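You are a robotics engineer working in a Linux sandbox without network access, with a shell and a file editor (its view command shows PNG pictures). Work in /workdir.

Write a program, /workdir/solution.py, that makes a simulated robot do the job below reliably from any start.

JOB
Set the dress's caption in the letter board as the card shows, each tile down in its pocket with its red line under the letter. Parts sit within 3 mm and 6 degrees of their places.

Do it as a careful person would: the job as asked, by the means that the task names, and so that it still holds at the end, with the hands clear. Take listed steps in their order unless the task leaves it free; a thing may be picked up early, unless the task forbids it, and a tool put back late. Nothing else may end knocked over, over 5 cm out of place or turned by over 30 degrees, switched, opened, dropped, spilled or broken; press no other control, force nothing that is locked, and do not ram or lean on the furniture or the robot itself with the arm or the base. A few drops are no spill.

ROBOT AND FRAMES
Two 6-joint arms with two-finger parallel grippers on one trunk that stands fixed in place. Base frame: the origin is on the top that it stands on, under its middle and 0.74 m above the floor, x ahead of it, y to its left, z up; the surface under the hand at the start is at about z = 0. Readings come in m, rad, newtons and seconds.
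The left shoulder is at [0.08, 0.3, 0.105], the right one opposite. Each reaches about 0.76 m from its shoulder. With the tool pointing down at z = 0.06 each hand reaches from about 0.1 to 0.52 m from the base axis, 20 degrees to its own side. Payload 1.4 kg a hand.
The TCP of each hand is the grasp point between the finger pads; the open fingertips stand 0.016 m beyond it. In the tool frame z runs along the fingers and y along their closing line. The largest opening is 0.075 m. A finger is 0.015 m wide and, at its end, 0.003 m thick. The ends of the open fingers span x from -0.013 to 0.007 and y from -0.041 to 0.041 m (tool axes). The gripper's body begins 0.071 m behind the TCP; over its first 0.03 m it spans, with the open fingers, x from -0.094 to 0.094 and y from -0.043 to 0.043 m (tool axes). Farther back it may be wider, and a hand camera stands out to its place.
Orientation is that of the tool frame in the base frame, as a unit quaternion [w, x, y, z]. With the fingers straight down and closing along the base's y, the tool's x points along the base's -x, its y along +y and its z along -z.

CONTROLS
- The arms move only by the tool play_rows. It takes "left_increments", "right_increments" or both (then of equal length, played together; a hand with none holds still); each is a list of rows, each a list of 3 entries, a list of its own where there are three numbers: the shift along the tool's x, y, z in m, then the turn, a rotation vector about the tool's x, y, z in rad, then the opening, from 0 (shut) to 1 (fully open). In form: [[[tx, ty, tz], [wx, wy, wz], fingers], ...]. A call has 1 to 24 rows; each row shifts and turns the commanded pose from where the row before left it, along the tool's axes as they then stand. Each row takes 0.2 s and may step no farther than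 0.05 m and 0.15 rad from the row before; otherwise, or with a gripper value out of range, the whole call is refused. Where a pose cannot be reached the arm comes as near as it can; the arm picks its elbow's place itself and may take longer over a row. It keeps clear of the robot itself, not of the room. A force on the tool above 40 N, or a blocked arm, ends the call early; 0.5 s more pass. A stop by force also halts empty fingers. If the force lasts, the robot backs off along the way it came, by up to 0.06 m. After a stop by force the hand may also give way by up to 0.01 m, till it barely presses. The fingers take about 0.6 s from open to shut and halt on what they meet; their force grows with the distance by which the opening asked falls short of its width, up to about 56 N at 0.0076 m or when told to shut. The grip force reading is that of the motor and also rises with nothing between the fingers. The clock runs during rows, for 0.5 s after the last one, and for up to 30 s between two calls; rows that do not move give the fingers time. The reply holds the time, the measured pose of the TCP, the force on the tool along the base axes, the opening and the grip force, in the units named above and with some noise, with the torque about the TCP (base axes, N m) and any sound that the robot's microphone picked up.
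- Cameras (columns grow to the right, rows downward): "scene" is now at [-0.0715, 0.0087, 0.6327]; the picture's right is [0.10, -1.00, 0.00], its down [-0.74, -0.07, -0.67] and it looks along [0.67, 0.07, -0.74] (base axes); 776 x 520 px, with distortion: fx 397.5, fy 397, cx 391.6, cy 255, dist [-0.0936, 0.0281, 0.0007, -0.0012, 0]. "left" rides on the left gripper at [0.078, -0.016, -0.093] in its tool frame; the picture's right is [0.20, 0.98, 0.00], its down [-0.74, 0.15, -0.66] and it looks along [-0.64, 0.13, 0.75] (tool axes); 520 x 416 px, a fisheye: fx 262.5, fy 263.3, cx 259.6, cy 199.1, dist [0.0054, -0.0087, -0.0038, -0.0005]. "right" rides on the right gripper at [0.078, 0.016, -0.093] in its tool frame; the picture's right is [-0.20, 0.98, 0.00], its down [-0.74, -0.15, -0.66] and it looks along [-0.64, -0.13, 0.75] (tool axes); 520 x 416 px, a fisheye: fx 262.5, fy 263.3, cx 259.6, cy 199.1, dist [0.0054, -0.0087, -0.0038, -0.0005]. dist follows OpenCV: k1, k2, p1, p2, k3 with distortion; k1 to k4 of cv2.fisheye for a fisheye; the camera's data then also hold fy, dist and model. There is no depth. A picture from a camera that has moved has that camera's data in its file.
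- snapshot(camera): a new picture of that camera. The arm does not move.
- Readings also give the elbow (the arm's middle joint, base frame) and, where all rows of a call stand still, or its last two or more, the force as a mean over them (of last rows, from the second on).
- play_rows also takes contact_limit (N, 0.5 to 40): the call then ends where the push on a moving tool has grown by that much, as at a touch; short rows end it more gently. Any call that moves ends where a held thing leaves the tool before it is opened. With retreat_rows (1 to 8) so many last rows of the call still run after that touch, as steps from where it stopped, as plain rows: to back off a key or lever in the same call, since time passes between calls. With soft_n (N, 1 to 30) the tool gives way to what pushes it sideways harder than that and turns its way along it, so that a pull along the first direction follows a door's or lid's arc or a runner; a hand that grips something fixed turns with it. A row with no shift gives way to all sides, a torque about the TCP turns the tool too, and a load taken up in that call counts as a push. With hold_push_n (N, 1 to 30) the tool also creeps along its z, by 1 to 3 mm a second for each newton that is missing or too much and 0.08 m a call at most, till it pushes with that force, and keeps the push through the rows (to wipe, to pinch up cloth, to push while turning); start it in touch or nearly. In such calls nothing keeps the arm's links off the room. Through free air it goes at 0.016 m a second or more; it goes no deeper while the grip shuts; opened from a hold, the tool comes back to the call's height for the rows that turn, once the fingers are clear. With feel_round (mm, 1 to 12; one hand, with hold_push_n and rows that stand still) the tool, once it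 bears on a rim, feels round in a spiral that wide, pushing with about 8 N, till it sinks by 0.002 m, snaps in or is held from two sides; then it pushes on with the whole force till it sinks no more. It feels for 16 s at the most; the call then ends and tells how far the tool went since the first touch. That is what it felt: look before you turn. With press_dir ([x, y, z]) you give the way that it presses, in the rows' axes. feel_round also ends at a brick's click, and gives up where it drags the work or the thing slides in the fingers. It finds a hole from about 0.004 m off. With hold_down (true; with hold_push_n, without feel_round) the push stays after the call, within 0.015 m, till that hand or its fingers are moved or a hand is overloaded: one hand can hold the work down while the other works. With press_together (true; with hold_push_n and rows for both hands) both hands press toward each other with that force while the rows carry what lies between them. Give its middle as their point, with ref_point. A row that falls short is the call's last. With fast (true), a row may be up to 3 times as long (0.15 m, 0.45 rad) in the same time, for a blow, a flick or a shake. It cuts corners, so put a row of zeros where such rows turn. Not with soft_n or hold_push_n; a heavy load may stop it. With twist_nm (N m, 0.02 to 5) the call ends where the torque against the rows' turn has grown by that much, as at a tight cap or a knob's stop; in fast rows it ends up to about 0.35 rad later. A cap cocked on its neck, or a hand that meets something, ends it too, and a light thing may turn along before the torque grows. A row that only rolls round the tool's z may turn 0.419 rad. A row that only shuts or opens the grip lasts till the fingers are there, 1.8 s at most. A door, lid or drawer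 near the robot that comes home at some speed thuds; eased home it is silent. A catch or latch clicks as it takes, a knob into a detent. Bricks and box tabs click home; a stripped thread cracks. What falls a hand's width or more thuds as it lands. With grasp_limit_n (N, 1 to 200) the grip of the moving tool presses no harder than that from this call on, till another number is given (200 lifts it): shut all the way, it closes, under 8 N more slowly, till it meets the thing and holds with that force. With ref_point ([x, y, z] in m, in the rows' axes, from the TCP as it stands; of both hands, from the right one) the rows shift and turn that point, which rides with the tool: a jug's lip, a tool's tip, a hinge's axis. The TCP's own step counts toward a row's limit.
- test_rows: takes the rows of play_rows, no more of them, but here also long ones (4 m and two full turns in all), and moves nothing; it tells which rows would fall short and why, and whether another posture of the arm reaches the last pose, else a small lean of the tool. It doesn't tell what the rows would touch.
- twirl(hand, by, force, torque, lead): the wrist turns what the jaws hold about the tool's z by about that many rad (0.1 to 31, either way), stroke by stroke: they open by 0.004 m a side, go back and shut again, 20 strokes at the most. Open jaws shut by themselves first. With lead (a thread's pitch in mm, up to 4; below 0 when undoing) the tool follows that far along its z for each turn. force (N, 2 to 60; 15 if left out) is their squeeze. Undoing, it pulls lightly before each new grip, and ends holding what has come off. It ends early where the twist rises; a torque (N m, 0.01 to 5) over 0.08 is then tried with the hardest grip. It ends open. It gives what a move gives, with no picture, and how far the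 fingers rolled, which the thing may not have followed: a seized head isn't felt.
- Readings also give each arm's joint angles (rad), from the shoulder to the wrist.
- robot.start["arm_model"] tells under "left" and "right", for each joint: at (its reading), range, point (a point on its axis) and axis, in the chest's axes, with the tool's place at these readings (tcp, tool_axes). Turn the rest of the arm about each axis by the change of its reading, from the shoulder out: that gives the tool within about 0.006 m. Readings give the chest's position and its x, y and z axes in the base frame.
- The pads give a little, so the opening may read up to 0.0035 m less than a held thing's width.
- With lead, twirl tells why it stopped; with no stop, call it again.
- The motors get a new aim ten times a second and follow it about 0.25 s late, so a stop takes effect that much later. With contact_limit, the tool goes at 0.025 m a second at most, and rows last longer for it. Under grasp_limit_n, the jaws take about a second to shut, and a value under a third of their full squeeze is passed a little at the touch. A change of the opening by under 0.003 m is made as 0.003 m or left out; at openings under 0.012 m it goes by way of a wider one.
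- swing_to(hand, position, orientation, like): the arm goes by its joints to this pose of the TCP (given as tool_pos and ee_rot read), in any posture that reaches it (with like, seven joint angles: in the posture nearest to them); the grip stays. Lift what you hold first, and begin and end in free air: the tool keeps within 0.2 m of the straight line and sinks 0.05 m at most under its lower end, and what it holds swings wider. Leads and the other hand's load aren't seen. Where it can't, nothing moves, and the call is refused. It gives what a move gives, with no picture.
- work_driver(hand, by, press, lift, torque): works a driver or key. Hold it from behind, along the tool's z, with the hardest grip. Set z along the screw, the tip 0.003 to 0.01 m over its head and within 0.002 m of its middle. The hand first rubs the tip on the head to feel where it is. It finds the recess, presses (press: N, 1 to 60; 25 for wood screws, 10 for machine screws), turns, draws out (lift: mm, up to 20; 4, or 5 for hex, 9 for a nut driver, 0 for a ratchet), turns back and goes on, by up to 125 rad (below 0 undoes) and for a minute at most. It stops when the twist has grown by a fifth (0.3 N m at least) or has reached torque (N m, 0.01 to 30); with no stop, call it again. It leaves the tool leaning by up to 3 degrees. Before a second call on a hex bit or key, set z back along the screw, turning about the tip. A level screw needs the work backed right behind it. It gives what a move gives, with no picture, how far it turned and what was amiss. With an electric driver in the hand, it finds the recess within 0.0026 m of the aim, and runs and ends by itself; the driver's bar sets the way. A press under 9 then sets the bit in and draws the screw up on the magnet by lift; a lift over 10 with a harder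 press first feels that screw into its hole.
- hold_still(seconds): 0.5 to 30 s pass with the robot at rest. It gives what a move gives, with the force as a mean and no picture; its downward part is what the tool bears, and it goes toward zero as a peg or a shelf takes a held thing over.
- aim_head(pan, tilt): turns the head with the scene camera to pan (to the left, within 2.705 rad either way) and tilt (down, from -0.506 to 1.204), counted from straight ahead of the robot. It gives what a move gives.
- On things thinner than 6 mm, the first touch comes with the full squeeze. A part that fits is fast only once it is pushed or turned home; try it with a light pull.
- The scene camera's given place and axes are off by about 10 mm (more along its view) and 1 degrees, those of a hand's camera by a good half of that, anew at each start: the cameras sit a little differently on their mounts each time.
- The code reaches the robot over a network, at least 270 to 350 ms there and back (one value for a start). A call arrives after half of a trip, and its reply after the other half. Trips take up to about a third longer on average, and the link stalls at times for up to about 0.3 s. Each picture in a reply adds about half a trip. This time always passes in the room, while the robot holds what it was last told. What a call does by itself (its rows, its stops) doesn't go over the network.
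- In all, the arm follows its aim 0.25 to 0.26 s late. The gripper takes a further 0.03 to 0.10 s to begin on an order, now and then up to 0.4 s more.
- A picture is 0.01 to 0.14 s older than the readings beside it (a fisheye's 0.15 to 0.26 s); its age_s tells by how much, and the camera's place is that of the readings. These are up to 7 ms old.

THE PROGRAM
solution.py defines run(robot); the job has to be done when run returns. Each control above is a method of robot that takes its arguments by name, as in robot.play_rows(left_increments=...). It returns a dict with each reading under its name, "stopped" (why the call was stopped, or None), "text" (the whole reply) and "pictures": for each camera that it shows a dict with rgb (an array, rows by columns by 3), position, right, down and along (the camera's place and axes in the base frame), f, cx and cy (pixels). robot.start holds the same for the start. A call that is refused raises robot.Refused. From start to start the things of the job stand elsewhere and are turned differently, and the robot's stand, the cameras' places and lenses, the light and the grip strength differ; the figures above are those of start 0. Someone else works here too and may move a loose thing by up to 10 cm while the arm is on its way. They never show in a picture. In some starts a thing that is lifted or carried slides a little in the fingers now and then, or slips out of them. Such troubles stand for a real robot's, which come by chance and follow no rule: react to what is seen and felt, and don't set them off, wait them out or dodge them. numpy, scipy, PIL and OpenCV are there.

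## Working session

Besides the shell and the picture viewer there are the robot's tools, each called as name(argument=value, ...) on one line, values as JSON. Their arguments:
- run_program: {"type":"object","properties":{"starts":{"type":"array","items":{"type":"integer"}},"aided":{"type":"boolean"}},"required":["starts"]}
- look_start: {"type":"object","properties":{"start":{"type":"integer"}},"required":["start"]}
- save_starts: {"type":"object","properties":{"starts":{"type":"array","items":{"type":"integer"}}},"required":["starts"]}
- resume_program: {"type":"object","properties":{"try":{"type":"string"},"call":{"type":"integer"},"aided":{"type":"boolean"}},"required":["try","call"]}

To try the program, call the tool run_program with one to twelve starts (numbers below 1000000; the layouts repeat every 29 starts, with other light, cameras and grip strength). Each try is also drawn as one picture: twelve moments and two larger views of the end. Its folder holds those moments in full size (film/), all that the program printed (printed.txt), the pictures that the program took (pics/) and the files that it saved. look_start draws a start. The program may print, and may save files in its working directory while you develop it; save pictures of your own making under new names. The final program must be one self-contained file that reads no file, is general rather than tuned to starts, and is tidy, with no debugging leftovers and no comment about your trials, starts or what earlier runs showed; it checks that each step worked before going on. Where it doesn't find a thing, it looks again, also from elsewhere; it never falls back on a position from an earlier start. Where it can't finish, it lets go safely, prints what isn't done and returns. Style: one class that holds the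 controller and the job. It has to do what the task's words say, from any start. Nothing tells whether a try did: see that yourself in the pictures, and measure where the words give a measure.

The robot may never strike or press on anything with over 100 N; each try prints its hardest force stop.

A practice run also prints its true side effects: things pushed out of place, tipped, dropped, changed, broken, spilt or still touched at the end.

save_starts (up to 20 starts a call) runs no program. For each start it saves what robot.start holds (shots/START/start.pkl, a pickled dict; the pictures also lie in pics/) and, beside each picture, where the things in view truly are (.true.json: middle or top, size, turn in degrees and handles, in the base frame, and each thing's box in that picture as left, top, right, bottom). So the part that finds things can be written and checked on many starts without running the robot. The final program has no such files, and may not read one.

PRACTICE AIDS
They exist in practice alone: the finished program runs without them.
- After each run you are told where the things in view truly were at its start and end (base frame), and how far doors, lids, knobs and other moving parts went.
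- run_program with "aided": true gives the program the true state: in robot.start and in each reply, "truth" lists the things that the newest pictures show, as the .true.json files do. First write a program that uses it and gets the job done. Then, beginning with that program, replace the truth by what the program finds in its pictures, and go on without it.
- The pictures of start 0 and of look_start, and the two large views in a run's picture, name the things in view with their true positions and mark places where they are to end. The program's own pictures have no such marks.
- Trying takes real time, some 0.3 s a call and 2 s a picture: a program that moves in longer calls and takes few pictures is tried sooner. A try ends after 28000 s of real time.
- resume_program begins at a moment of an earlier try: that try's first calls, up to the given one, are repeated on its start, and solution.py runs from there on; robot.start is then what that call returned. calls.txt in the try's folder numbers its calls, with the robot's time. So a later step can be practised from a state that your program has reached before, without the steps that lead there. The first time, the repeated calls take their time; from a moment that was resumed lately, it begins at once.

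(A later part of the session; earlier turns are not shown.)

```bash
cd /workdir/dev; cat src/c_cam.py src/d_find.py
```

```text
# ---------------------------------------------------------------- cameras

def make_view(picture):
    axes = np.array([picture["right"], picture["down"], picture["along"]], float).T
    pose = shift(*picture["position"])
    pose[:3, :3] = Rotation.from_matrix(axes).as_matrix()
    return Record(image=picture["rgb"].astype(np.float32), told=pose, pose=pose,
                  focal=np.array([picture["f"], picture["fy"]]),
                  centre=np.array([picture["cx"], picture["cy"]]),
                  dist=np.array(picture["dist"], float), fisheye=picture["model"] == "fisheye")


def project(view, points):
    """Pixels of points given in the camera's frame."""
    x, y, z = np.moveaxis(points, -1, 0)
    if view.fisheye:
        r = np.hypot(x, y) + 1e-12
        angle = np.minimum(np.arctan2(r, z), 1.6)
        gain = angle * np.polyval(np.append(view.dist[::-1], 1), angle ** 2) / r
        return np.stack([x * gain, y * gain], -1) * view.focal + view.centre
    k1, k2, p1, p2, k3 = view.dist
    x, y = x / np.maximum(z, 1e-3), y / np.maximum(z, 1e-3)
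    r2 = x * x + y * y
    gain = np.polyval([k3, k2, k1, 1], np.minimum(r2, 3))
    return np.stack([x * gain + 2 * p1 * x * y + p2 * (r2 + 2 * x * x),
                     y * gain + 2 * p2 * x * y + p1 * (r2 + 2 * y * y)], -1) * view.focal + view.centre


def pixels_of(view, pose, points):
    """Pixels of points given in the frame of a thing that stands at pose."""
    return project(view, apply(inverse(view.pose) @ pose, points))


def rays(view, pixels):
    """Directions, in the camera's frame, in which pixels look."""
    pixels = np.asarray(pixels, float).reshape(-1, 2)
    if view.fisheye:
        m = (pixels - view.centre) / view.focal
        seen = angle = np.hypot(*m.T) + 1e-12
        for _ in range(6):
            angle = seen / np.polyval(np.append(view.dist[::-1], 1), angle ** 2)
        return np.column_stack([m * (np.sin(angle) / seen)[:, None], np.cos(angle)])
    m = cv2.undistortPoints(((pixels - view.centre) / view.focal)[:, None], np.eye(3), view.dist)
    return np.column_stack([m[:, 0], np.ones(len(m))])


def on_plane(view, pixels, height):
    """Where the rays of pixels meet a level plane."""
    way = rays(view, pixels) @ view.pose[:3, :3].T
    length = (height - view.pose[2, 3]) / np.minimum(way[:, 2], -1e-3)
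    return view.pose[:2, 3] + way[:, :2] * length[:, None]


def in_picture(view, pixels, border=0):
    size = np.array(view.image.shape[1::-1])
    inside = np.all((pixels >= border) & (pixels <= size - 1 - border), -1)
    if view.fisheye:
        inside &= np.linalg.norm(pixels - view.centre, axis=-1) < 1.04 * view.focal[0] - border
    return inside


def sample(image, pixels):
    if not pixels.size:
        return np.zeros(pixels.shape[:-1] + image.shape[2:], image.dtype)
    grid = np.clip(pixels, -1e4, 1e4).astype(np.float32).reshape(len(pixels), -1, 2)
    values = cv2.remap(image, grid, None, cv2.INTER_LINEAR, borderMode=cv2.BORDER_REPLICATE)
    return values.reshape(pixels.shape[:-1] + image.shape[2:])


def face_grid(half, step, z=0.0):
    """Points on a rectangle, row by row from its top left."""
    x, y = np.meshgrid(np.arange(-half[0] + step / 2, half[0], step),
                       np.arange(half[1] - step / 2, -half[1], -step))
    return np.stack([x, y, np.full_like(x, z)], -1)


def greenness(colour):
    return (colour[..., 1] - colour[..., 0]) / (colour.mean(-1) + 8)


def redness(colour):
    return (colour[..., 0] - colour[..., 1]) / (colour.mean(-1) + 20)


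def creaminess(colour):
    return ((colour[..., 0] + colour[..., 1]) / 2 - colour[..., 2]) / (colour.mean(-1) + 20)


def blurred(image, sigma):
    return cv2.GaussianBlur(image, (0, 0), sigma)


def white_balance(view):
    """Gains for the colours that make the table come out a middle grey."""
    pixels = pixels_of(view, shift(0.42, 0, 0), face_grid([0.3, 0.45], 0.01).reshape(-1, 3))
    colours = sample(view.image, pixels)[in_picture(view, pixels, 4)]
    colours = colours[colours.mean(-1) > 0.55 * np.percentile(colours.mean(-1), 85)]
    return (140 / np.median(colours, 0)).astype(np.float32)


def shadow(view, shapes, grow=0):
    """Mask of what convex shapes, given as points in the camera's frame, cover in the picture."""
    mask = np.zeros(view.image.shape[:2], np.uint8)
    for points in shapes:
        points = np.concatenate([points, ((points[:, None] + points) / 2).reshape(-1, 3)])
        if points[:, 2].max() > 0.01:
            pixels = np.clip(project(view, points), -2000, 2000).round().astype(np.int32)
            cv2.fillConvexPoly(mask, cv2.convexHull(pixels), 255)
    if grow:
        mask = cv2.dilate(mask, cv2.getStructuringElement(cv2.MORPH_ELLIPSE, (2 * grow + 1,) * 2))
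    return mask


# ---------------------------------------------------------------- fitting models to edges
# A model is an array with a row for each point on an edge: place, direction along the edge,
# direction inward, and the look of the edge.

def rectangle(half, counts, reach=0.75):
    """Points on the sides of a rectangle, with the outward normal at each."""
    points, normals = [], []
    for normal in np.array([(1, 0), (-1, 0), (0, 1), (0, -1)]):
        for along in np.linspace(-reach, reach, counts[abs(normal[0])]):
            points.append((normal + along * normal[::-1]) * half)
            normals.append(normal)
    return np.array(points, float), np.array(normals, float)


def level_edges(points, z, inward, look):
    zero = np.zeros(len(points))
    return np.column_stack([points, zero + z, inward[:, ::-1], zero, inward, zero, zero + look])


def board_edges(eye, empty):
    """Outline of the board, and of the floors of its empty pockets, as seen from eye."""
    above = eye[2] - BOARD_TOP
    points, normals = rectangle(BOARD_HALF, (48, 32), 0.96)
    outside = ((eye[:2] - points) * normals).sum(1) > 0
    outline = level_edges(points, np.where(outside, CHAMFER, BOARD_TOP - CHAMFER), -normals, DARKER)
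    points, normals = rectangle(POCKET_HALF, (5, 6))
    centres = np.repeat(POCKETS[empty], len(points), 0)
    points, normals = centres + np.tile(points, (len(empty), 1)), np.tile(normals, (len(empty), 1))
    beyond = ((eye[:2] - points) * normals).sum(1)
    z = np.where(beyond < 0, POCKET_FLOOR, np.where(beyond > above, BOARD_TOP, BOARD_TOP - CHAMFER))
    points = points + normals * CHAMFER * (beyond > above)[:, None]
    at_rim = points + (eye[:2] - points) * ((BOARD_TOP - z) / np.maximum(eye[2] - z, 1e-3))[:, None]
    seen = np.all(np.abs(at_rim - centres) < POCKET_HALF + 1.01 * CHAMFER, 1)
    return np.concatenate([outline, level_edges(points, z, normals, GREENER)[seen]])


def tile_edges(eye):
    """Outline of a tile, the rim of its face and the edges of its red line, as seen from eye."""
    edges = []
    for first, second in combinations(np.concatenate([np.eye(3), -np.eye(3)]), 2):
        along, out = np.cross(first, second), first + second
        middle = out * TILE / 2 + [0, 0, TILE[2] / 2]
        way = (eye - middle) / np.linalg.norm(eye - middle)
        least, most = sorted([way @ first, way @ second])
        if along.any() and (least < 0 < most or least > 0.15 and out[2] > 0):
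            normal = out if least > 0 else np.cross(along, way) * (np.cross(along, way) @ out)
            normal = normal / np.linalg.norm(normal)
            length = np.abs(along) @ TILE
            for step in length * np.linspace(-0.38, 0.38, round(length / 0.004)):
                edges.append([*middle + ROUNDING * (normal - out) + step * along, *along,
                              *-(normal * [1, 1, least < 0]), DIFFERENT if least > 0 else CREAMIER])
    if shows_face(eye):
        bar, out = rectangle(BAR_HALF, (6, 3))
        edges += list(level_edges(bar + [0, BAR_Y], TILE[2], -out, DARKER))
    return np.array(edges)


def shows_face(eye):
    return eye[2] - TILE[2] > 0.17 * np.linalg.norm(eye)


def find_edges(view, relative, edges, radius, hidden):
    """Search across each edge of a model: where it shows, the normal there, and what was in sight."""
    pixels = project(view, apply(relative, edges[:, :3]))
    along, inward = (project(view, apply(relative, edges[:, :3] + 1e-4 * edges[:, k:k + 3])) - pixels
                     for k in (3, 6))
    along /= np.linalg.norm(along, axis=1, keepdims=True) + 1e-12
    normal = along[:, ::-1] * [-1, 1]
    normal *= np.sign((normal * inward).sum(1))[:, None]
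    steps = np.arange(-radius - 3, radius + 3.1, 0.5)
    lines = pixels[:, None] + steps[:, None] * normal[:, None]
    colour = np.mean([sample(view.image, lines + k * along[:, None]) for k in (-1, 0, 1)], 0)
    level, look, rows = colour[..., 1:].mean(-1), edges[:, 9:], np.arange(len(edges))

    def slope(values, sigma):
        return 2 * ndimage.gaussian_filter1d(values, sigma, axis=1, order=1)

    def peaks(values):
        return (values >= np.roll(values, 1, 1)) & (values >= np.roll(values, -1, 1))

    light = slope(level, 1.5) / (ndimage.maximum_filter1d(level, 9, axis=1) + 20)
    response = np.select(
        [look == GREENER, look == DARKER, look == CREAMIER],
        [0.7 * slope(greenness(colour), 2), -light, np.abs(light) + 2 * slope(creaminess(colour), 2)], np.abs(light))
    strength = np.sqrt(np.maximum(response, 0)) * peaks(response) * (np.abs(steps) <= radius)
    best = np.argmax(strength / (1 + (steps / radius) ** 2), 1)
    found = strength[rows, best] > 0.14

    # Ratios pick an edge out but shift it toward the dark side, so the plain colours place it.
    change = slope(colour, 1.5)
    response = np.where(look == GREENER, response, (change * change[rows, best, None]).sum(-1))
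    best = np.argmax(response * (np.abs(steps - steps[best, None]) < 1.6), 1).clip(1, len(steps) - 2)
    before, top, after = (response[rows, best + k] for k in (-1, 0, 1))
    offset = steps[best] + np.clip(0.25 * (before - after) / (before - 2 * top + after - 1e-9), -0.5, 0.5)
    visible = in_picture(view, pixels, 4)
    if hidden is not None:
        visible &= sample(hidden, pixels) == 0
    return pixels + offset[:, None] * normal, normal, found & visible & peaks(response)[rows, best], visible


def fit_model(view, pose, model, sigma, radii, hidden=None, pivot=(0, 0, 0), start=None):
    """Refine the pose of a thing by its edges; sigma tells how far it may move about the pivot."""
    guess = inverse(view.pose) @ pose @ shift(*pivot)
    weight = 1 / np.asarray(sigma, float) ** 2
    relative = inverse(view.pose) @ (pose if start is None else start)
    for radius in radii:
        edges = model(inverse(relative)[:3, 3])
        pixels, normal, found, visible = find_edges(view, relative, edges, radius, hidden)
        if found.sum() < 8:
            return Record(pose=pose, share=0.0, count=0)
        points, pixels, normal = edges[found, :3], pixels[found], normal[found]
        for _ in range(4):
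            seen = project(view, apply(relative, points))
            miss = ((seen - pixels) * normal).sum(1)
            rate = np.stack([((project(view, apply(relative, points + step)) - seen) * normal).sum(1)
                             for step in 1e-5 * np.eye(3)], 1) / 1e-5
            rate = np.hstack([rate, np.cross(points - pivot, rate)])
            trust = 1 / (1 + (miss / (0.3 * radius)) ** 2) ** 2
            strayed = untwist(inverse(guess) @ relative @ shift(*pivot))
            information = rate.T @ (rate * trust[:, None])
            step = np.linalg.solve(information + np.diag(weight), -rate.T @ (trust * miss) - weight * strayed)
            relative = relative @ shift(*pivot) @ twist(step) @ inverse(shift(*pivot))
    count = np.count_nonzero(np.abs(miss) < 1.0)
    return Record(pose=view.pose @ relative, share=count / visible.sum(), count=count, information=information)


def search_model(view, pose, model, sigma, tries, hidden=None, pivot=(0, 0, 0), enough=0.8):
    """Fit a model from several guesses about pose, and keep the best fit that stays near it."""
    steps = np.random.default_rng(0).normal(0, sigma, (tries, 6))
    steps[0] = 0
    anchor, best = pose @ shift(*pivot), Record(pose=pose, share=0.0, count=0)
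    for step in steps:
        guess = anchor @ twist(step) @ inverse(shift(*pivot))
        fit = fit_model(view, guess, model, sigma, (12, 12, 8, 5, 3, 2), hidden, pivot)
        fit.offset = untwist(inverse(anchor) @ fit.pose @ shift(*pivot))
        if fit.count > best.count and np.all(np.abs(fit.offset) < 5 * np.asarray(sigma)):
            best = fit
        if best.share > enough:
            break
    return best


def finger_edges(width):
    """Outline of the two fingers as the hand's camera sees them, in the tool frame."""
    edges = []
    for mirror in ([1, 1, 1], [1, -1, 1]):
        corners = (FINGER_OUTLINE + [0, width / 2, 0]) * mirror
        middle = np.array([-0.005, width / 2 + 0.004, -0.03]) * mirror
        for a, b, count in zip(corners, corners[1:], (8, 10, 1, 3, 14)):
            for point in np.linspace(a, b, count + 2)[1:-1]:
                edges.append([*point, *(b - a), *(middle - point), DARKER])
    edges = np.array(edges)
    edges[:, 3:9] *= 30
    return edges


def hand_shapes(width):
    """Convex shapes that cover the fingers and the palm, in the tool frame."""
    finger = np.array([[x, width / 2 + y, z] for z, back, front, thick in
                       [(0.016, -0.007, 0.007, 0.003), (-0.06, -0.065, 0.015, 0.022)]
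                       for x in (back, front) for y in (0, thick)])
    return [finger, finger * [1, -1, 1], box_corners([0.11, 0.14, -0.035]) + [-0.039, 0, -0.058]]


# ---------------------------------------------------------------- finding things

def green_outlines(view):
    """Hulls of the large dark green patches in a picture, for several ideas of green."""
    image = blurred(view.image, 1)
    for least in (0.15, 0.22, 0.3, 0.1):
        mask = ((greenness(image) > least) & (image.mean(-1) < 100)).astype(np.uint8)
        for mask in (mask, cv2.morphologyEx(mask, cv2.MORPH_OPEN, np.ones((3, 3)))):
            contours = cv2.findContours(mask, cv2.RETR_LIST, cv2.CHAIN_APPROX_NONE)[0]
            hulls = sorted(map(cv2.convexHull, contours), key=cv2.contourArea, reverse=True)
            yield from (hull[:, 0] for hull in hulls[:6] if cv2.contourArea(hull) > 1500)


def find_board(view, model, hidden):
    """Fit of the board, wherever it lies in a picture from the head, or None."""
    best = None
    for hull in green_outlines(view):
        centre, size, angle = cv2.minAreaRect(on_plane(view, hull, BOARD_TOP).astype(np.float32))
        if np.abs(np.sort(size)[::-1] / (2 * BOARD_HALF) - 1).max() > 0.3:
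            continue
        for flip in (0, np.pi):
            guess = flat(*centre, np.radians(angle) + flip + np.pi / 2 * (size[0] < size[1]))
            fit = search_model(view, guess, model, [0.015, 0.015, 0.015, 0.015, 0.015, 0.02], 4, hidden)
            if best is None or fit.count > best.count:
                best = fit
        if best.share > 0.75:
            break
    return best if best and best.share > 0.5 and board_agrees(view, best.pose, hidden) else None


def board_agrees(view, pose, hidden):
    """Whether the board ends where pose says; a fit can be off by a whole pocket."""
    eye = (inverse(pose) @ view.pose)[:3, 3]
    points, normals = rectangle(BOARD_HALF, (20, 20), 0.9)
    facing = ((eye[:2] - points) * normals).sum(1) > 0
    outer, *inner = (pixels_of(view, pose, np.column_stack([points + out * normals, BOARD_TOP * ~(facing & (out > 0))]))
                     for out in (0.01, -0.002, -0.022))
    visible = np.linalg.norm(inner[0] - outer, axis=1) > (5 if view.fisheye else 3)
    for pixels in (inner[0], outer):
        visible &= in_picture(view, pixels, 4) & (sample(hidden, pixels) == 0)
    inner, outer = (sample(blurred(view.image, 0.7), np.array(pixels)) for pixels in (inner, outer))
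    wrong = (inner[..., 0].min(0) > 0.7 * outer[:, 0]) & ((greenness(inner).max(0) < 0.05) | (greenness(outer) > 0.1))
    wrong, visible = ((flags & visible).reshape(4, 20).sum(1) for flags in (wrong, visible))
    return not np.any((visible >= 6) & (wrong > 0.65 * visible))


def find_card(view):
    """Pose of the card in a picture from the head, or None."""
    points, normals = rectangle(PANEL_HALF, (30, 30), 0.9)
    edges = level_edges(points, 0, -normals, DARKER)
    corners = np.array([[-1, 1, 0], [1, 1, 0], [1, -1, 0], [-1, -1, 0]]) * np.append(PANEL_HALF, 0)
    for hull in green_outlines(view):
        way = rays(view, hull)[:, :2]
        quad = np.array([way[np.argmax(way @ corner)] for corner in [(-1, -1), (1, -1), (1, 1), (-1, 1)]])
        solved, rotation, place = cv2.solvePnP(corners, quad, np.eye(3), None, flags=cv2.SOLVEPNP_IPPE)
        if not solved or not np.isfinite(rotation).all():
            continue
        guess = view.pose @ twist(np.concatenate([place, rotation])[:, 0])
        fit = fit_model(view, guess, lambda eye: edges, [0.02] * 3 + [0.1] * 3, (8, 5, 3, 2))
        foot = apply(fit.pose, corners[2:])[:, 2]
        whole = in_picture(view, pixels_of(view, fit.pose, corners), 8).all()
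        if whole and fit.share > 0.75 and 0.7 < lean_of(fit.pose) < 1.5 and np.abs(foot).max() < 0.1:
            return fit.pose
    return None


def read_glyph(view, pose, z=TILE[2], scale=1.0):
    """The ink on a tile's face above its red line, as a picture with two pixels to the millimetre."""
    points = face_grid([0.013, 0.013], 0.0005, z) + [0, 0.003, 0]
    points[..., :2] *= scale
    face = sample(view.image, pixels_of(view, pose, points)).mean(-1)
    return np.clip(1 - face / np.percentile(face, 85), 0, 1)


def read_card(view, pose):
    """The glyph for each pocket that the card shows filled; pockets with the same letter share one."""
    glyphs = {}
    for pocket, centre in enumerate(CELLS):
        cell = pose @ shift(*centre, 0)
        face = sample(view.image, pixels_of(view, cell, face_grid([0.02, 0.026], 0.002)))
        if np.percentile(face.mean(-1), 75) > 90:
            glyph = read_glyph(view, cell, 0, CELL_SCALE)
            glyphs[pocket] = next((twin for twin in glyphs.values() if likeness(glyph, twin) > SAME_LETTER), glyph)
    return glyphs


def likeness(a, b):
    """Correlation of two glyphs at the best of some small shifts and stretches."""
    a, stretched = blurred(a, 1.6), (cv2.resize(b, size) for size in product((48, 52, 56), repeat=2))
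    return max(cv2.matchTemplate(np.pad(blurred(b, 1.6), 8), a, cv2.TM_CCOEFF_NORMED).max() for b in stretched)


def red_lines(view, hidden):
    """Pixels of each red patch in a picture."""
    red = redness(blurred(view.image, 0.7)) * (hidden == 0)
    labels, _ = ndimage.label(red > 0.16, np.ones((3, 3)))
    for label, window in enumerate(ndimage.find_objects(labels), 1):
        patch = red[window] * (labels[window] == label)
        rows, columns = np.nonzero(patch > 0.5 * patch.max())
        if patch.max() > 0.22 and 5 <= len(rows) < 4000:
            yield np.column_stack([columns + window[1].start, rows + window[0].start])


def learn_print(view, pose):
    """What is printed on a tile: the ink at points of its face, and the edges of its glyph."""
    points = face_grid(TILE[:2] / 2 - 0.001, 0.00025, TILE[2])
    face = sample(view.image, pixels_of(view, pose, points))[..., 1] + 1
    ink = 1 - face / blurred(cv2.dilate(face, np.ones((33, 33))), 12)
    glyph = (ink > 0.55 * np.percentile(ink, 95)) & (points[..., 1] > BAR_Y + 0.003)
    glyph[:4] = glyph[:, :4] = glyph[:, -4:] = False
    contours = cv2.findContours(glyph.astype(np.uint8), cv2.RETR_LIST, cv2.CHAIN_APPROX_NONE)[0]
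    columns, rows = np.concatenate([np.zeros((0, 1, 2), int), *contours])[::12, 0].T
    ink = blurred(ink, 2)
    down, right = (slope[rows, columns] for slope in np.gradient(ink))
    inward = np.column_stack([right, -down]) / (np.hypot(right, down)[:, None] + 1e-9)
    edges = level_edges(points[rows, columns, :2], TILE[2], inward, DARKER)
    points = points[3::7, 3::7].reshape(-1, 3)
    x, y = 50 * points[:, :2].T
    shading = np.linalg.qr(np.column_stack([x ** 0, x, y, x * x, x * y, y * y]))[0]
    return Record(points=points, ink=ink[3::7, 3::7].ravel(), shading=shading, edges=edges)


def print_match(view, poses, printed):
    """Correlation of a tile's print with what a picture shows of its face, apart from shading."""
    seen = -np.log(sample(view.image[..., 1], pixels_of(view, poses, printed.points)) + 15)
    seen, ink = (values - values @ printed.shading @ printed.shading.T for values in (seen, printed.ink))
    return seen @ ink / (np.linalg.norm(seen, axis=-1) * np.linalg.norm(ink) + 1e-9)


def seek_print(view, pose, printed, sigma):
    """The pose near a given one at which a picture best shows a tile's print."""
    random = np.random.default_rng(0)
    steps = np.concatenate([np.zeros((1, 6)), random.normal(0, 1.3, (300, 6))])
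    for _ in range(4):
        poses = pose @ shift(0, 0, TILE[2]) @ twist(steps * sigma) @ shift(0, 0, -TILE[2])
        order = np.argsort(0.006 * (steps ** 2).sum(1) - print_match(view, poses, printed))[:14]
        steps = np.concatenate([steps[order[:4]], steps[order[0]] + random.multivariate_normal(
            np.zeros(6), 0.5 * np.cov(steps[order].T), 120)])
    return poses[order[0]]


def side_is_plain(view, pose, hidden, lowest):
    """Whether a picture shows one even colour where a tile at pose turns a side to the camera."""
    eye = (inverse(pose) @ view.pose)[:3, 3]
    out = np.sign(eye) * (np.arange(3) == np.argmax(np.abs(eye[:2])))
    points = TILE * [out / 2 + out[[1, 0, 2]] * along + [0, 0, height]
                     for along, height in product(np.linspace(-0.3, 0.3, 7), np.linspace(0.15, 0.85, 7))]
    pixels = pixels_of(view, pose, points[points[:, 2] > min(lowest + 0.002 - pose[2, 3], TILE[2] / 2)])
    levels = sample(view.image, pixels).mean(-1)[sample(hidden, pixels) == 0]
    return len(levels) == 0 or np.percentile(levels, 10) > 0.6 * np.percentile(levels, 90)


def fit_tile(view, pose, hidden, sigma, printed=None, lowest=-1.0):
    """Refine the pose of a tile by its edges above the lowest height, and by its print if that is known."""
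    def model(eye):
        edges = tile_edges(eye)
        edges = edges[apply(pose, edges[:, :3])[:, 2] > lowest]
        return np.concatenate([edges, printed.edges]) if by_print else edges

    eye = (inverse(pose) @ view.pose)[:3, 3]
    by_print = printed is not None and shows_face(eye)
    start = seek_print(view, pose, printed, sigma) if by_print else pose
    radii = (3, 2, 2) if by_print or np.linalg.norm(eye) > 0.2 else (6, 4, 3, 2)
    fit = fit_model(view, pose, model, sigma, radii, hidden, (0, 0, TILE[2]), start)
    if by_print:
        match = print_match(view, fit.pose[None], printed)[0]
    else:
        match = shows_face(eye) or side_is_plain(view, fit.pose, hidden, lowest)
    fit.found = fit.share > 0.45 and fit.count > 12 and match > 0.55
    fit.clear = fit.share > 0.7 and fit.count > 20 and match > 0.8
    fit.faceless = not shows_face(eye)
    return fit


def follow_tile(view, pose, hidden, sigma, printed, lowest=-1.0):
    """Fit of a tile where it is expected or, if it fits much better there, somewhat farther off.

    Low among other things, a tile whose face does not show is too easily mistaken to be sought farther off.
    """
    best = first = fit_tile(view, pose, hidden, sigma, printed, lowest)
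    low = lowest > 0 and pose[2, 3] < POCKET_FLOOR + TILE[2]
    for step in np.random.default_rng(0).normal(0, 3 * sigma, (14, 6)):
        if best.clear or first.faceless and low:
            break
        fit = fit_tile(view, pose @ twist(step), hidden, 2 * sigma, printed, lowest)
        trusted = (fit.clear if first.faceless and first.found else fit.found) and not (fit.faceless and low)
        if trusted and fit.count > max(1.2 * first.count * first.found, best.count * best.found):
            best = fit
    return best


def tile_at_line(view, pixels, height, hidden):
    """Fit of the tile that lies face up at a height and has its red line at these pixels."""
    points = on_plane(view, pixels, height + TILE[2])
    spread, axes = np.linalg.eigh(np.cov(points.T))
    if not 0.5 < np.sqrt(3 * spread[1]) / BAR_HALF[0] < 1.6:
        return None
    yaw = np.arctan2(axes[1, 1], axes[0, 1])
    guesses = [flat(*points.mean(0), yaw + flip, height) @ shift(0, -BAR_Y, 0) for flip in (0, np.pi)]
    fits = [fit_tile(view, guess, hidden, PERCHED if height else LYING) for guess in guesses]
    return max(fits, key=lambda fit: fit.share)


def tile_coloured(view):
    """Mask of what has the colour of a tile, with the print filled in; in the shade the table too is warmer."""
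    image = blurred(view.image, 1)
    cream, level = creaminess(image), image.mean(-1)
    mask = (cream > 0.005 + 5.6 / (level + 1)) & (cream < 0.24) & (greenness(image) < 0.03) & (level > 40)
    mask = cv2.morphologyEx(mask.astype(np.uint8), cv2.MORPH_OPEN, np.ones((3, 3)))
    inked = (level < 45) & (greenness(image) < 0.08) | (redness(image) > 0.16) & (cream > 0.1)
    return mask | cv2.morphologyEx(mask, cv2.MORPH_CLOSE, np.ones((13, 13))) & inked


def odd_patches(view):
    """Places of what has a tile's colour and thickness in a picture, but is none of the known tiles."""
    depth = ndimage.distance_transform_edt(tile_coloured(view) & ~view.explained)
    labels, count = ndimage.label(depth > 2)
    for label in range(1, count + 1):
        rows, columns = np.nonzero(labels == label)
        point = np.append(on_plane(view, [columns.mean(), rows.mean()], 0.024)[0], 0.024)
        distance = np.linalg.norm(point - view.pose[:3, 3])
        if distance < 0.36 and 0.005 < depth[rows, columns].max() * distance / view.focal[0] < 0.025:
            yield point


def fit_outlines(views, point, boxes):
    """Pose of a tile near a point, however it lies, by its outlines in several pictures; or None."""
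    ways, weights = [], []
    for view in views:
        facing = Rotation.align_vectors(point - view.pose[:3, 3], [0, 0, 1])[0]
        targets = point + facing.apply(face_grid([0.048, 0.048], 0.0025).reshape(-1, 3))
        pixels = pixels_of(view, np.eye(4), targets)
        telling = in_picture(view, pixels) & (sample(view.explained, pixels) == 0)
        ways.append(targets[telling] - view.pose[:3, 3])
        weights.append(np.where(sample(tile_coloured(view), pixels)[telling], 1.0, -1.0))
    weights, underside = np.concatenate(weights), shift(0, 0, -TILE[2] / 2)
    surface = np.array(list(product((-0.5, 0, 0.5), repeat=3))) * TILE

    def covered(middles, grow=0.0):
        back, hits = inverse(middles), []
        for view, way in zip(views, ways):
            rate = 1 / (way @ np.swapaxes(back[:, :3, :3], 1, 2))
            middle, half = -apply(back, view.pose[None, :3, 3]) * rate, (TILE / 2 + grow) * np.abs(rate)
            hits.append((middle - half).max(-1) < (middle + half).min(-1))
        return np.concatenate(hits, 1)

    def cost(steps):
        middles = shift(*point) @ twist(steps.T)
        afloat = np.maximum(np.abs(clearance(middles, surface, boxes)) - 0.002, 0)
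        return 4000 * len(views) * afloat - covered(middles) @ weights

    best = differential_evolution(cost, [(-0.024, 0.024)] * 3 + [(-1.7, 1.7)] * 3, popsize=25, maxiter=90, seed=0,
                                  polish=False, vectorized=True, updating="deferred")
    middle = shift(*point) @ twist(best.x[None])
    inside, about = covered(middle)[0], covered(middle, 0.005)[0]
    if np.sum(inside & (weights > 0)) < 0.7 * max(np.sum(inside | about & (weights > 0)), 280):
        return None
    flips = middle @ twist(np.pi * np.eye(6)[3:]) @ underside
    return max([middle[0] @ underside, *flips], key=lambda pose: sum(red_evidence(view, pose) for view in views))


def red_evidence(view, pose):
    """How much a picture speaks for, or against, the red line being where a tile at pose has it."""
    eye = (inverse(pose) @ view.pose)[:3, 3] - [0, 0, TILE[2]]
    pixels = pixels_of(view, pose, face_grid(BAR_HALF + 0.003, 0.001, TILE[2]).reshape(-1, 3) + [0, BAR_Y, 0])
    shown = sample(view.explained, pixels) == 0
    red = np.percentile(redness(sample(view.image, pixels)) * shown, 90)
    return max(eye[2] / np.linalg.norm(eye) - 0.1, 0) * shown.mean() * (red - 0.14)
```

```bash
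cd /workdir/dev; cat src/e_class.py src/f_move.py
```

```text
# ---------------------------------------------------------------- the controller and the job

class Typesetter:
    """Drives both arms and sets the caption."""

    def __init__(self, robot):
        self.robot = robot
        self.arms = [Record(name=name, side=side, number=k, foot=shift(0.06, 0.3 * side, 0),
                            errors=slice(21 * k, 21 * k + 21), opening=FULL_OPENING, lead=np.zeros(3),
                            mount=None, gains=None, view=None, tile=None, grip=None, parked=False)
                     for k, (name, side) in enumerate(SIDES.items())]
        self.state, self.covariance = np.zeros(len(SPREAD)), np.diag(SPREAD ** 2)
        self.grasps = grasp_table()
        self.hand, self.parting = hand_points()
        self.card, self.glyphs = None, {}
        self.tiles, self.filled, self.views = [], {}, []
        self.failed = np.zeros((len(POCKETS), 2, len(self.grasps.pose)))
        self.fumbled = np.zeros((2, len(self.grasps.pose)))
        self.board_lost, self.board_vouched, self.pulled = True, False, 0.0
        self.order, self.hauls, self.mishaps = None, [], 0
        self.spots = face_grid([0.36, 0.56], 0.03, TILE[2]).reshape(-1, 3) + [0.46, 0, 0]
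        self.unseen = np.ones(len(self.spots), bool)
        self.take_readings(robot.start)
        for arm in self.arms:
            arm.command, arm.home = arm.read, backward(arm.side, arm.read)
            arm.told_mount = inverse(arm.read) @ make_view(robot.start["pictures"][arm.name]).told

    # ------------------------------------------------------------ where things truly are

    def take_readings(self, reply):
        for arm in self.arms:
            arm.read = shift(*reply[arm.name + "_tool_pos"])
            arm.read[:3, :3] = Rotation.from_quat(np.roll(reply[arm.name + "_ee_rot"], -1)).as_matrix()
            arm.width = reply[arm.name + "_gripper_width"]

    @staticmethod
    def displacement(arm, errors):
        """Shift of a whole arm; the readings of its hand's place are nearly true in the posture at the start."""
        read, true = forward(arm.side, [arm.home, arm.home + errors[OFFSETS]])[:, :3, 3]
        return shift(*errors[FOOT] + read - true)

    def tool(self, arm, joints=None, state=None):
        """True pose of a hand's TCP, now or where its joints read as given."""
        errors = (self.state if state is None else state)[arm.errors]
        joints = backward(arm.side, arm.read) if joints is None else joints
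        joints = joints + errors[OFFSETS] + errors[PLAY]
        return self.displacement(arm, errors) @ forward(arm.side, joints) @ twist(errors[TOOL])

    def joints(self, arm, poses):
        """What the joints read at true poses of the TCP, and how far they and their readings stay within range."""
        errors = self.state[arm.errors]
        read = backward(arm.side, inverse(self.displacement(arm, errors)) @ poses @ inverse(twist(errors[TOOL])))
        read = read - errors[OFFSETS] - errors[PLAY]
        return read, np.minimum(room_in_range(read), room_in_range(backward(arm.side, poses) + ELBOW_GIVE))

    def board(self, state=None):
        return flat(*(self.state if state is None else state)[BOARD])

    def card_pose(self):
        return self.card.told @ twist(self.state[HEAD]) @ self.card.relative

    def seat(self, pocket):
        """Pose of a tile that is down in a pocket."""
        return self.board() @ shift(*POCKETS[pocket], POCKET_FLOOR)

    def fixtures(self):
        """Boxes round the feet of the arms, and round the card with its stand."""
        boxes = [(arm.foot, size) for arm in self.arms for size in ([0.085, 0.085, 0.16], [0.1, 0.24, 0.025])]
        size = [*2 * (PANEL_HALF + CARD_BORDER), CARD_STAND + 0.005]
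        return boxes + [(self.card_pose() @ shift(0, 0, -CARD_STAND), size)] if self.card else boxes

    def boxes(self, without=None, filled=None):
        """What a hand has to keep off."""
        boxes = self.fixtures() + [(self.board(), [*2 * BOARD_HALF, BOARD_TOP])] * bool(self.card)
        boxes += [(self.seat(pocket), TILE) for pocket in (self.filled if filled is None else filled)]
        return boxes + [(tile.pose, TILE) for tile in self.tiles if tile is not without]

    def body(self, arm, opening):
        """Points on a hand and its camera, for one opening or for several."""
        hand = self.hand + np.multiply.outer(opening, self.parting)
        camera = camera_points(arm.side)
        return np.concatenate([hand, np.broadcast_to(camera, hand.shape[:-2] + camera.shape)], -2)

    # ------------------------------------------------------------ planning

    def reach_cost(self, arm, poses):
        """Cost of the postures for poses of the tool and for lifting from them."""
        joints, room = self.joints(arm, poses)
        room = np.minimum(room, self.joints(arm, shift(0, 0, 0.018) @ poses)[1])
        inside = (room > 0.04) & (poses[..., 1, 3] * arm.side > -np.minimum(0.5 * poses[..., 0, 3] + 0.03, 0.22))
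        cramped = np.maximum(CRAMPED - apart(poses @ shift(0, 0, -0.1), arm.foot), 0)
        stretched = np.maximum(0.8 - joints[..., 2], 0)
        return np.where(inside, 3 * np.maximum(0.2 - room, 0) + 1.5 * stretched + 25 * cramped, np.inf)

    def hold_costs(self, pose, costs, gap, boxes):
        """Cost of each grasp of each arm on a tile at pose; infinite where it does not reach or fit."""
        poses = pose @ self.grasps.pose
        costs = costs + [self.reach_cost(arm, poses) for arm in self.arms]
        for arm, cost in zip(self.arms, costs):
            able = np.flatnonzero(np.isfinite(cost))
            for some in np.array_split(able[np.argsort(cost[able])], len(able) // 250 + 1):
                if len(some) and cost[some[0]] > cost.min() + 1.5:
                    cost[some] = np.inf
                    continue
                room = clearance(poses[some], self.body(arm, self.grasps.width[some] + 2 * gap), boxes)
                cost[some] += np.where(room > 0, 150 * np.maximum(0.003 - room, 0), np.inf)
        return costs

    def pick_costs(self, tile, filled=None):
        return self.hold_costs(tile.pose, self.grasps.to_pick + tile.failed, 0.004, self.boxes(tile, filled))

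    def insert_costs(self, pocket, tile=None, filled=None):
        costs = self.grasps.to_insert + self.failed[pocket]
        return self.hold_costs(self.seat(pocket), costs, 0.002, self.boxes(tile, filled))

    def blame(self, failed, plan, weight=1.0):
        """Make a plan's grasp, and those like it, dearer after it has failed."""
        grasps = self.grasps
        alike = np.linalg.norm(grasps.pose - grasps.pose[plan.grasp], axis=(1, 2)) < 0.15
        failed[plan.arm.number] += weight * (0.5 * alike + 0.5 * (grasps.quarter == grasps.quarter[plan.grasp]))

    def free_places(self, tile):
        """Poses on the table where a tile can be put down to be gripped anew."""
        spots = self.spots[(self.spots[:, 0] < 0.6) & (np.abs(self.spots[:, 1]) < 0.45)]
        for box in self.boxes(tile):
            spots = spots[distance_to(box, spots) > 0.042]
        return flat(spots[:, :1], spots[:, 1:2], np.arange(12) * np.pi / 6).reshape(-1, 4, 4)

    def best_of_each_side(self, costs):
        """For each arm and each side of the tile, the cheapest grasp: arm, grasp and cost."""
        for number, quarter in product(range(2), range(4)):
            row = np.where(self.grasps.quarter == quarter, costs[number], np.inf)
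            if np.isfinite(row.min()):
                yield self.arms[number], row.argmin(), row.min()

    def plan_stopover(self, tile, picks, inserts):
        """The cheapest way to put a tile down where it can be gripped as its pocket needs."""
        places, grasps, boxes = self.free_places(tile), self.grasps, self.boxes(tile)
        firsts, seconds = ([(arm, grasp, cost + self.reach_cost(arm, places @ grasps.pose[grasp]))
                            for arm, grasp, cost in self.best_of_each_side(costs)] for costs in (picks, inserts))
        travel = apart(places, tile.pose) + apart(places, self.board())
        best = Record(cost=np.inf)
        for (arm, grasp, put), (taker, regrasp, take) in product(firsts, seconds):
            costs = put + take + travel + grasps.to_pick[regrasp] + 0.8
            order = np.argsort(costs)[:40]
            order = order[costs[order] < best.cost]
            if len(order):
                for hand, k in ((arm, grasp), (taker, regrasp)):
                    gap = clearance(places[order] @ grasps.pose[k], self.body(hand, grasps.width[k] + 0.016), boxes)
                    costs[order] += np.where(gap > -0.0005, 100 * np.maximum(0.003 - gap, 0), np.inf)
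                choice = order[costs[order].argmin()]
                if costs[choice] < best.cost:
                    best = Record(cost=costs[choice], act=self.move_tile, tile=tile, arm=arm, grasp=grasp,
                                  place=places[choice], pocket=None)
        return best

    def plan_haul(self, point, way, angles, boxes, sunk=0.0):
        """The cheapest way to hook shut fingertips in at a point and draw them along a way."""
        heading, tilt, roll = np.radians(list(product(*angles))).T
        poses = aimed(heading + np.arctan2(-way[1], -way[0]), tilt, roll)
        tips = apply(poses, self.hand[self.hand[:, 2] > 0.015])
        poses = shift(*(point - np.column_stack([tips[..., :2].mean(1), tips[..., 2].min(1)])).T) @ poses
        steps = [shift(*share * way) @ poses for share in np.linspace(0, 1, 4)]
        best, effort = Record(cost=np.inf), 0.5 * tilt ** 2 + np.abs(heading)
        for tried in self.hauls:
            effort += (apart(poses, tried) < 0.025) * (0.4 + (np.linalg.norm(poses - tried, axis=(1, 2)) < 0.3))
        for arm in self.arms:
            costs = effort + np.max([self.reach_cost(arm, step) for step in steps], 0)
            for step in steps if costs.min() < best.cost else []:
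                room = clearance(shift(0, 0, sunk) @ step, self.body(arm, 0), boxes)
                costs += np.where(room > 0, 30 * np.maximum(0.005 - room, 0), np.inf)
            if costs.min() < best.cost:
                best = Record(cost=costs.min(), arm=arm, touch=poses[costs.argmin()], way=way)
        return best

    def plan_rake(self, tile):
        """The cheapest way to rake a tile, by its far edge, to where it is easier to pick up."""
        best, boxes, middle = Record(cost=np.inf), self.boxes(tile), tile.pose[:3, 3] + [0, 0, TILE[2] / 2]
        for length, heading in product((0.03, 0.05, 0.08), np.radians(np.arange(110, 251, 10))):
            along = np.array([np.cos(heading), np.sin(heading), 0])
            room = np.min([distance_to(box, middle + np.outer(np.linspace(0, length, 6), along)) for box in boxes], 0)
            if room[1:].min() < min(room[0], 0.025):
                continue
            square = np.abs(along @ tile.pose[:3, :2])
            behind = middle - along * (0.008 + 1 / (square / (TILE[:2] / 2)).max())
            plan = self.plan_haul(behind, length * along, [(-15, 0, 15), range(20, 66, 5), (0, -90, 90)], boxes)
            plan.cost += 0.5 + 4 * length + square.min()
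            if plan.cost < best.cost:
                plan.cost += self.hold_costs(shift(*plan.way) @ tile.pose, self.grasps.to_pick, 0.004, boxes).min()
                best = min(best, plan, key=lambda plan: plan.cost)
        best.act, best.tile = self.rake_tile, tile
        return best

    def plan_pull(self):
        """The cheapest way to pull the board nearer by one of its empty pockets."""
        plans, way = [], np.array([self.pulled - BOARD_PULL, 0, 0])
        for pocket in set(range(len(POCKETS))) - set(self.filled):
            plan = self.plan_haul(self.seat(pocket)[:3, 3], way, [range(-60, 61, 20), (-12, -6, 0), [0]],
                                  self.boxes(), BOARD_TOP - POCKET_FLOOR + 0.006)
            ahead, aside = (self.board() - self.seat(pocket))[:2, 3]
            plan.cost, plan.act, plan.pocket = plan.cost + 15 * abs(aside) - 3 * ahead, self.pull_board, pocket
            plans.append(plan)
        return min(plans, key=lambda plan: plan.cost)

    def plan_fetch(self, tile):
        """The cheapest way to get a tile from an awkward place to a handy one."""
        if tile.tumbled:
            return self.plan_righting(tile)
        picks = self.pick_costs(tile)
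        plan = self.plan_stopover(tile, picks, np.array([self.grasps.to_insert] * 2))
        if picks.min() > AWKWARD and tile.pose[2, 3] < 0.008:
            rake = self.plan_rake(tile)
            return rake if rake.cost < picks.min() else plan
        return plan

    def plan_righting(self, tile):
        """The cheapest way to lay a tumbled tile in a handy place, as nearly face up as one grasp allows.

        A tile that stays on its side is to face the robot, so that the next grasp can tip it onto its back.
        """
        grasps, tilts = self.grasps, np.radians(np.arange(-40, 41, 5))
        lies = aimed(0, tilts) @ inverse(grasps.pose)[:, None]
        lean, turns = np.arccos(np.abs(lies[..., 2, :3]).max(-1).clip(0, 1)), 1 - np.round(lies[..., 2, 2])
        to_lay = np.where(lean < 0.36, 4 * turns + 3 * lean + 0.6 * tilts ** 2, np.inf)
        lies, on_side = (values[np.arange(len(lies)), to_lay.argmin(1)] for values in (lies, turns == 1))
        heading = on_side * np.arctan2(lies[:, 1, 2], -lies[:, 0, 2])
        places = [flat(0.36, 0.25 * arm.side, heading, -bottom_of(lies)) @ lies for arm in self.arms]
        costs = on_side * np.minimum([self.reach_cost(arm, places[arm.number] @ grasps.pose) for arm in self.arms], 2)
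        costs += grasps.to_right + 0.6 * (np.pi - lean_of(tile.pose @ grasps.pose)) ** 2 + to_lay.min(1) + tile.failed
        costs = self.hold_costs(tile.pose, costs, 0.004, self.boxes(tile))
        number, grasp = np.unravel_index(costs.argmin(), costs.shape)
        return Record(cost=costs.min(), act=self.move_tile, tile=tile, arm=self.arms[number], grasp=grasp,
                      place=places[number][grasp], pocket=None)

    def plan_tile(self, tile, pocket):
        """The cheapest next move that brings a tile toward a pocket."""
        picks, inserts = self.pick_costs(tile), self.insert_costs(pocket, tile)
        costs = picks + inserts
        number, grasp = np.unravel_index(costs.argmin(), costs.shape)
        direct = Record(cost=costs.min(), act=self.move_tile, tile=tile, arm=self.arms[number], grasp=grasp,
                        place=levelled(tile.pose), pocket=pocket)
        if direct.cost <= picks.min() + inserts.min() + 1.0:
            return direct
        return min(direct, self.plan_stopover(tile, picks, inserts), key=lambda plan: plan.cost)

    def pocket_order(self):
        """The open pockets, so that none is walled in by those before it."""
        left, order = set(self.glyphs) - set(self.filled), []
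        while left:
            filled = {*self.filled, *left}
            costs = {pocket: self.insert_costs(pocket, filled=filled - {pocket}).min() for pocket in left}
            easy = sorted(left, key=lambda pocket: (costs[pocket], self.seat(pocket)[0, 3]))
            easy = [pocket for pocket in easy if pocket == easy[0] or costs[pocket] < costs[easy[0]] + 0.3]
            left, order = left - set(easy), order + easy
        return order[::-1]

    # ------------------------------------------------------------ moving

    def rest(self):
        self.take_readings(self.robot.hold_still(seconds=0.5))

    def swing(self, arm, joints):
        """Command a hand to where its joints read as given; unlike rows, this leaves no doubt about the command."""
        pan, shoulder, elbow, pitch, yaw, roll = joints = kept_in_range(joints)
        pose, side = forward(arm.side, joints), arm.side
        with suppress(self.robot.Refused):
            self.take_readings(self.robot.swing_to(
                hand=arm.name, position=pose[:3, 3].tolist(),
                orientation=np.roll(Rotation.from_matrix(pose[:3, :3]).as_quat(), 1).tolist(),
                like=np.array([-side * pan, shoulder, 0, elbow, pitch, np.pi / 2 + side * yaw, -side * roll]).tolist()))
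            arm.command, arm.lead = pose, np.zeros(3)

    def stay(self, arm):
        """Command a hand to where it is, which ends any push; a stretched arm draws back a little."""
        self.swing(arm, self.joints(arm, self.above(arm, self.tool(arm), 0))[0])

    def play(self, arm, way, pace=0.03, lag=0.018, **options):
        """Lead a hand along a way given by the joints' readings; False if it was stopped or held up."""
        rows, before = [], backward(arm.side, arm.read)
        for pose in forward(arm.side, kept_in_range(np.array(way))):
            step = untwist(inverse(arm.command) @ pose)
            count = int(max(np.linalg.norm(step[:3]) / pace, np.linalg.norm(step[3:]) / 0.13)) + 1
            for remaining in range(count, 0, -1):
                step = untwist(inverse(arm.command) @ pose) / remaining
                arm.command = arm.command @ twist(step)
                rows.append(([step[:3].tolist(), step[3:].tolist(), float(arm.opening / FULL_OPENING)], arm.command))
        followed = True
        while rows and followed:
            (increments, commands), rows = zip(*rows[:24]), rows[24:]
            reply = self.robot.play_rows(**{arm.name + "_increments": list(increments)}, **options)
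            self.take_readings(reply)
            followed = not reply["stopped"] and np.linalg.norm((commands[-1] - arm.read)[:3, 3]) < lag
        if not followed:
            self.stay(arm)
            self.note_mishap()
        kept = 0.85 * np.exp(-np.abs(backward(arm.side, arm.read) - before) / 0.2)
        self.forget(np.arange(len(SPREAD))[arm.errors][PLAY], kept)
        return followed

    def note_mishap(self):
        self.mishaps += 1
        if self.mishaps == 25:
            raise RuntimeError("the hands are held up again and again")

    def forget(self, entries, kept):
        """Keep only a part of what is known about some of the calibrated errors."""
        scale = np.ones(len(SPREAD))
        scale[entries] = kept
        self.state *= scale
        self.covariance = self.covariance * np.outer(scale, scale) + np.diag((1 - scale ** 2) * SPREAD ** 2)

    def set_fingers(self, arm, opening):
        arm.opening = min(opening, FULL_OPENING)
        self.play(arm, [backward(arm.side, arm.command)] * (2 if opening else 4), grasp_limit_n=GRIP_FORCE)

    def glide(self, arm, poses, pace=0.01, **options):
        """Move slowly through true poses."""
        return self.play(arm, self.joints(arm, shift(*arm.lead) @ np.array(poses))[0], pace, **options)

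    def nudge(self, arm, goal, tolerance=0.001):
        """Move a short way to a true pose; a fading wobble frees the joints from their friction."""
        beat = np.arange(7)
        wobble = 0.0025 * (1 - beat / 6) * np.array([np.cos(2.4 * beat), np.sin(2.4 * beat), (-1) ** beat])
        for _ in range(2):
            if not self.glide(arm, shift(*wobble) @ goal):
                return False
            miss = (goal - self.tool(arm))[:3, 3]
            if np.abs(miss / [1, 1, 2]).max() < tolerance:
                break
            arm.lead = np.clip(arm.lead + np.clip(0.6 * miss, -0.003, 0.003), -0.007, 0.007)
        return True

    def haul(self, arm, touch, way, depth):
        """Press the fingertips down on something and draw them along a way, leading them on against the friction."""
        shares = np.zeros(1)
        for _ in range(5):
            followed = self.glide(arm, shift(*(np.outer(shares, way) - [0, 0, depth]).T) @ touch, 0.005, lag=0.06)
            missing = 1 - (self.tool(arm) - touch)[:3, 3] @ way / (way @ way)
            if not followed or missing < 0.1:
                break
            shares = np.linspace(shares[-1], min(shares[-1] + missing, 1 + 0.04 / np.linalg.norm(way)), 5)[1:]
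        self.stay(arm)
        self.rise(arm, CARRY_HEIGHT)

    def above(self, arm, pose, height):
        """A pose higher up, drawn toward the arm's foot as far as its reach demands."""
        inward, pulls = (arm.foot - pose)[:2, 3], np.arange(0, 0.08, 0.002)
        options = shift(*np.outer(inward / np.linalg.norm(inward), pulls), height) @ pose
        return options[np.argmax(np.minimum(self.joints(arm, options)[1], 0.04) - pulls)]

    def rise(self, arm, height):
        """Lift a hand out from among the tiles, at first straight up."""
        return self.glide(arm, [self.above(arm, self.tool(arm), lift) for lift in (min(height, 0.018), height)])

    def moving_points(self, arm):
        """Points on a hand and on the tile that it holds."""
        if arm.tile:
            return np.concatenate([self.body(arm, arm.width), apply(arm.grip, box_corners(TILE))])
        return self.body(arm, max(arm.opening, arm.width))

    def route(self, arm, goal):
        """Joint readings along a low way to a true pose that keeps off everything, or None."""
        ends = np.array([backward(arm.side, arm.read), self.joints(arm, goal)[0]])
        share = np.linspace(0, 1, int(np.abs((ends[1] - ends[0]) / JOINT_STEP).max()) + 3)
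        arch = np.sqrt(np.abs(np.sin(np.pi * share)))
        direct = ends[0] + np.outer(share, ends[1] - ends[0])
        poses = self.tool(arm, direct)
        level = np.interp(share, (0, 1), poses[[0, -1], 2, 3]) - poses[:, 2, 3]
        ways = [self.joints(arm, shift(0, 0, level + lift * arch) @ poses) for lift in (0, 0.01, 0.02, 0.04)]
        ways = [joints for joints, room in ways if room[1:].min() > 0]
        ways += [direct - np.outer(arch, [0, back, 0, 0, 0, 0]) for back in (0, 0.05, 0.1, 0.2, 0.35)]
        points, boxes = self.moving_points(arm), self.boxes()
        gaps = [clearance(self.tool(arm, joints), points, boxes) for joints in ways]
        wanted = np.minimum(np.interp(share, (0, 1), gaps[0][[0, -1]]) - 0.002, 0.011)
        spare = [min((gap - wanted).min(), 0) for gap in gaps]
        best = np.argmax(spare)
        return ways[best][1:] if spare[best] > -0.006 and gaps[0][-1] > -0.004 else None

    def travel(self, arm, goal):
        """Take a hand to a true pose through free air; False if it did not get there."""
        if apply(self.tool(arm), self.moving_points(arm))[:, 2].min() < CARRY_HEIGHT - 0.012:
            self.rise(arm, 0.025)
        for via in ([], [shift(0.27, 0.2 * arm.side, 0.11) @ aimed(-0.4 * arm.side, 0.1)]):
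            for pose in via + [goal]:
                way = self.route(arm, pose)
                if way is None:
                    break
                if not self.play(arm, way):
                    return False
            else:
                self.swing(arm, way[-1])
                return True
        self.note_mishap()
        return False

    def is_barred(self, arm, goal, margin):
        """Whether the robot would hold a hand off a true pose, or off one that much nearer to the arm's foot."""
        distance = apart(goal, arm.foot)
        if distance > CRAMPED + 0.04:
            return False
        goal = shift(*(arm.foot - goal)[:2, 3] * margin / distance, 0) @ goal
        way = forward(arm.side, np.linspace(backward(arm.side, arm.command), self.joints(arm, goal)[0], 6))
        steps = [untwist(step) for step in inverse(way[:-1]) @ way[1:]]
        rows = [[step[:3].tolist(), step[3:].tolist(), float(arm.opening / FULL_OPENING)] for step in steps]
        short, _, reason = self.robot.test_rows(**{arm.name + "_increments": rows})["text"].partition("(")
        return str(len(rows)) in short and "body" in reason

    def go(self, arm, goal):
        """Travel with one hand, once the other is out of its way."""
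        other = self.arms[1 - arm.number]
        self.park(other)
        arm.parked = False
        return other.parked and self.travel(arm, goal)

    def park(self, arm):
        """Take a hand out of the way of the other one and of the head's camera."""
        goal = shift(0.22, 0.4 * arm.side, 0.12) @ aimed(0.55 * arm.side, 0)
        arm.parked = arm.parked or self.travel(arm, goal) or self.rise(arm, 0.04) and self.travel(arm, goal)
```

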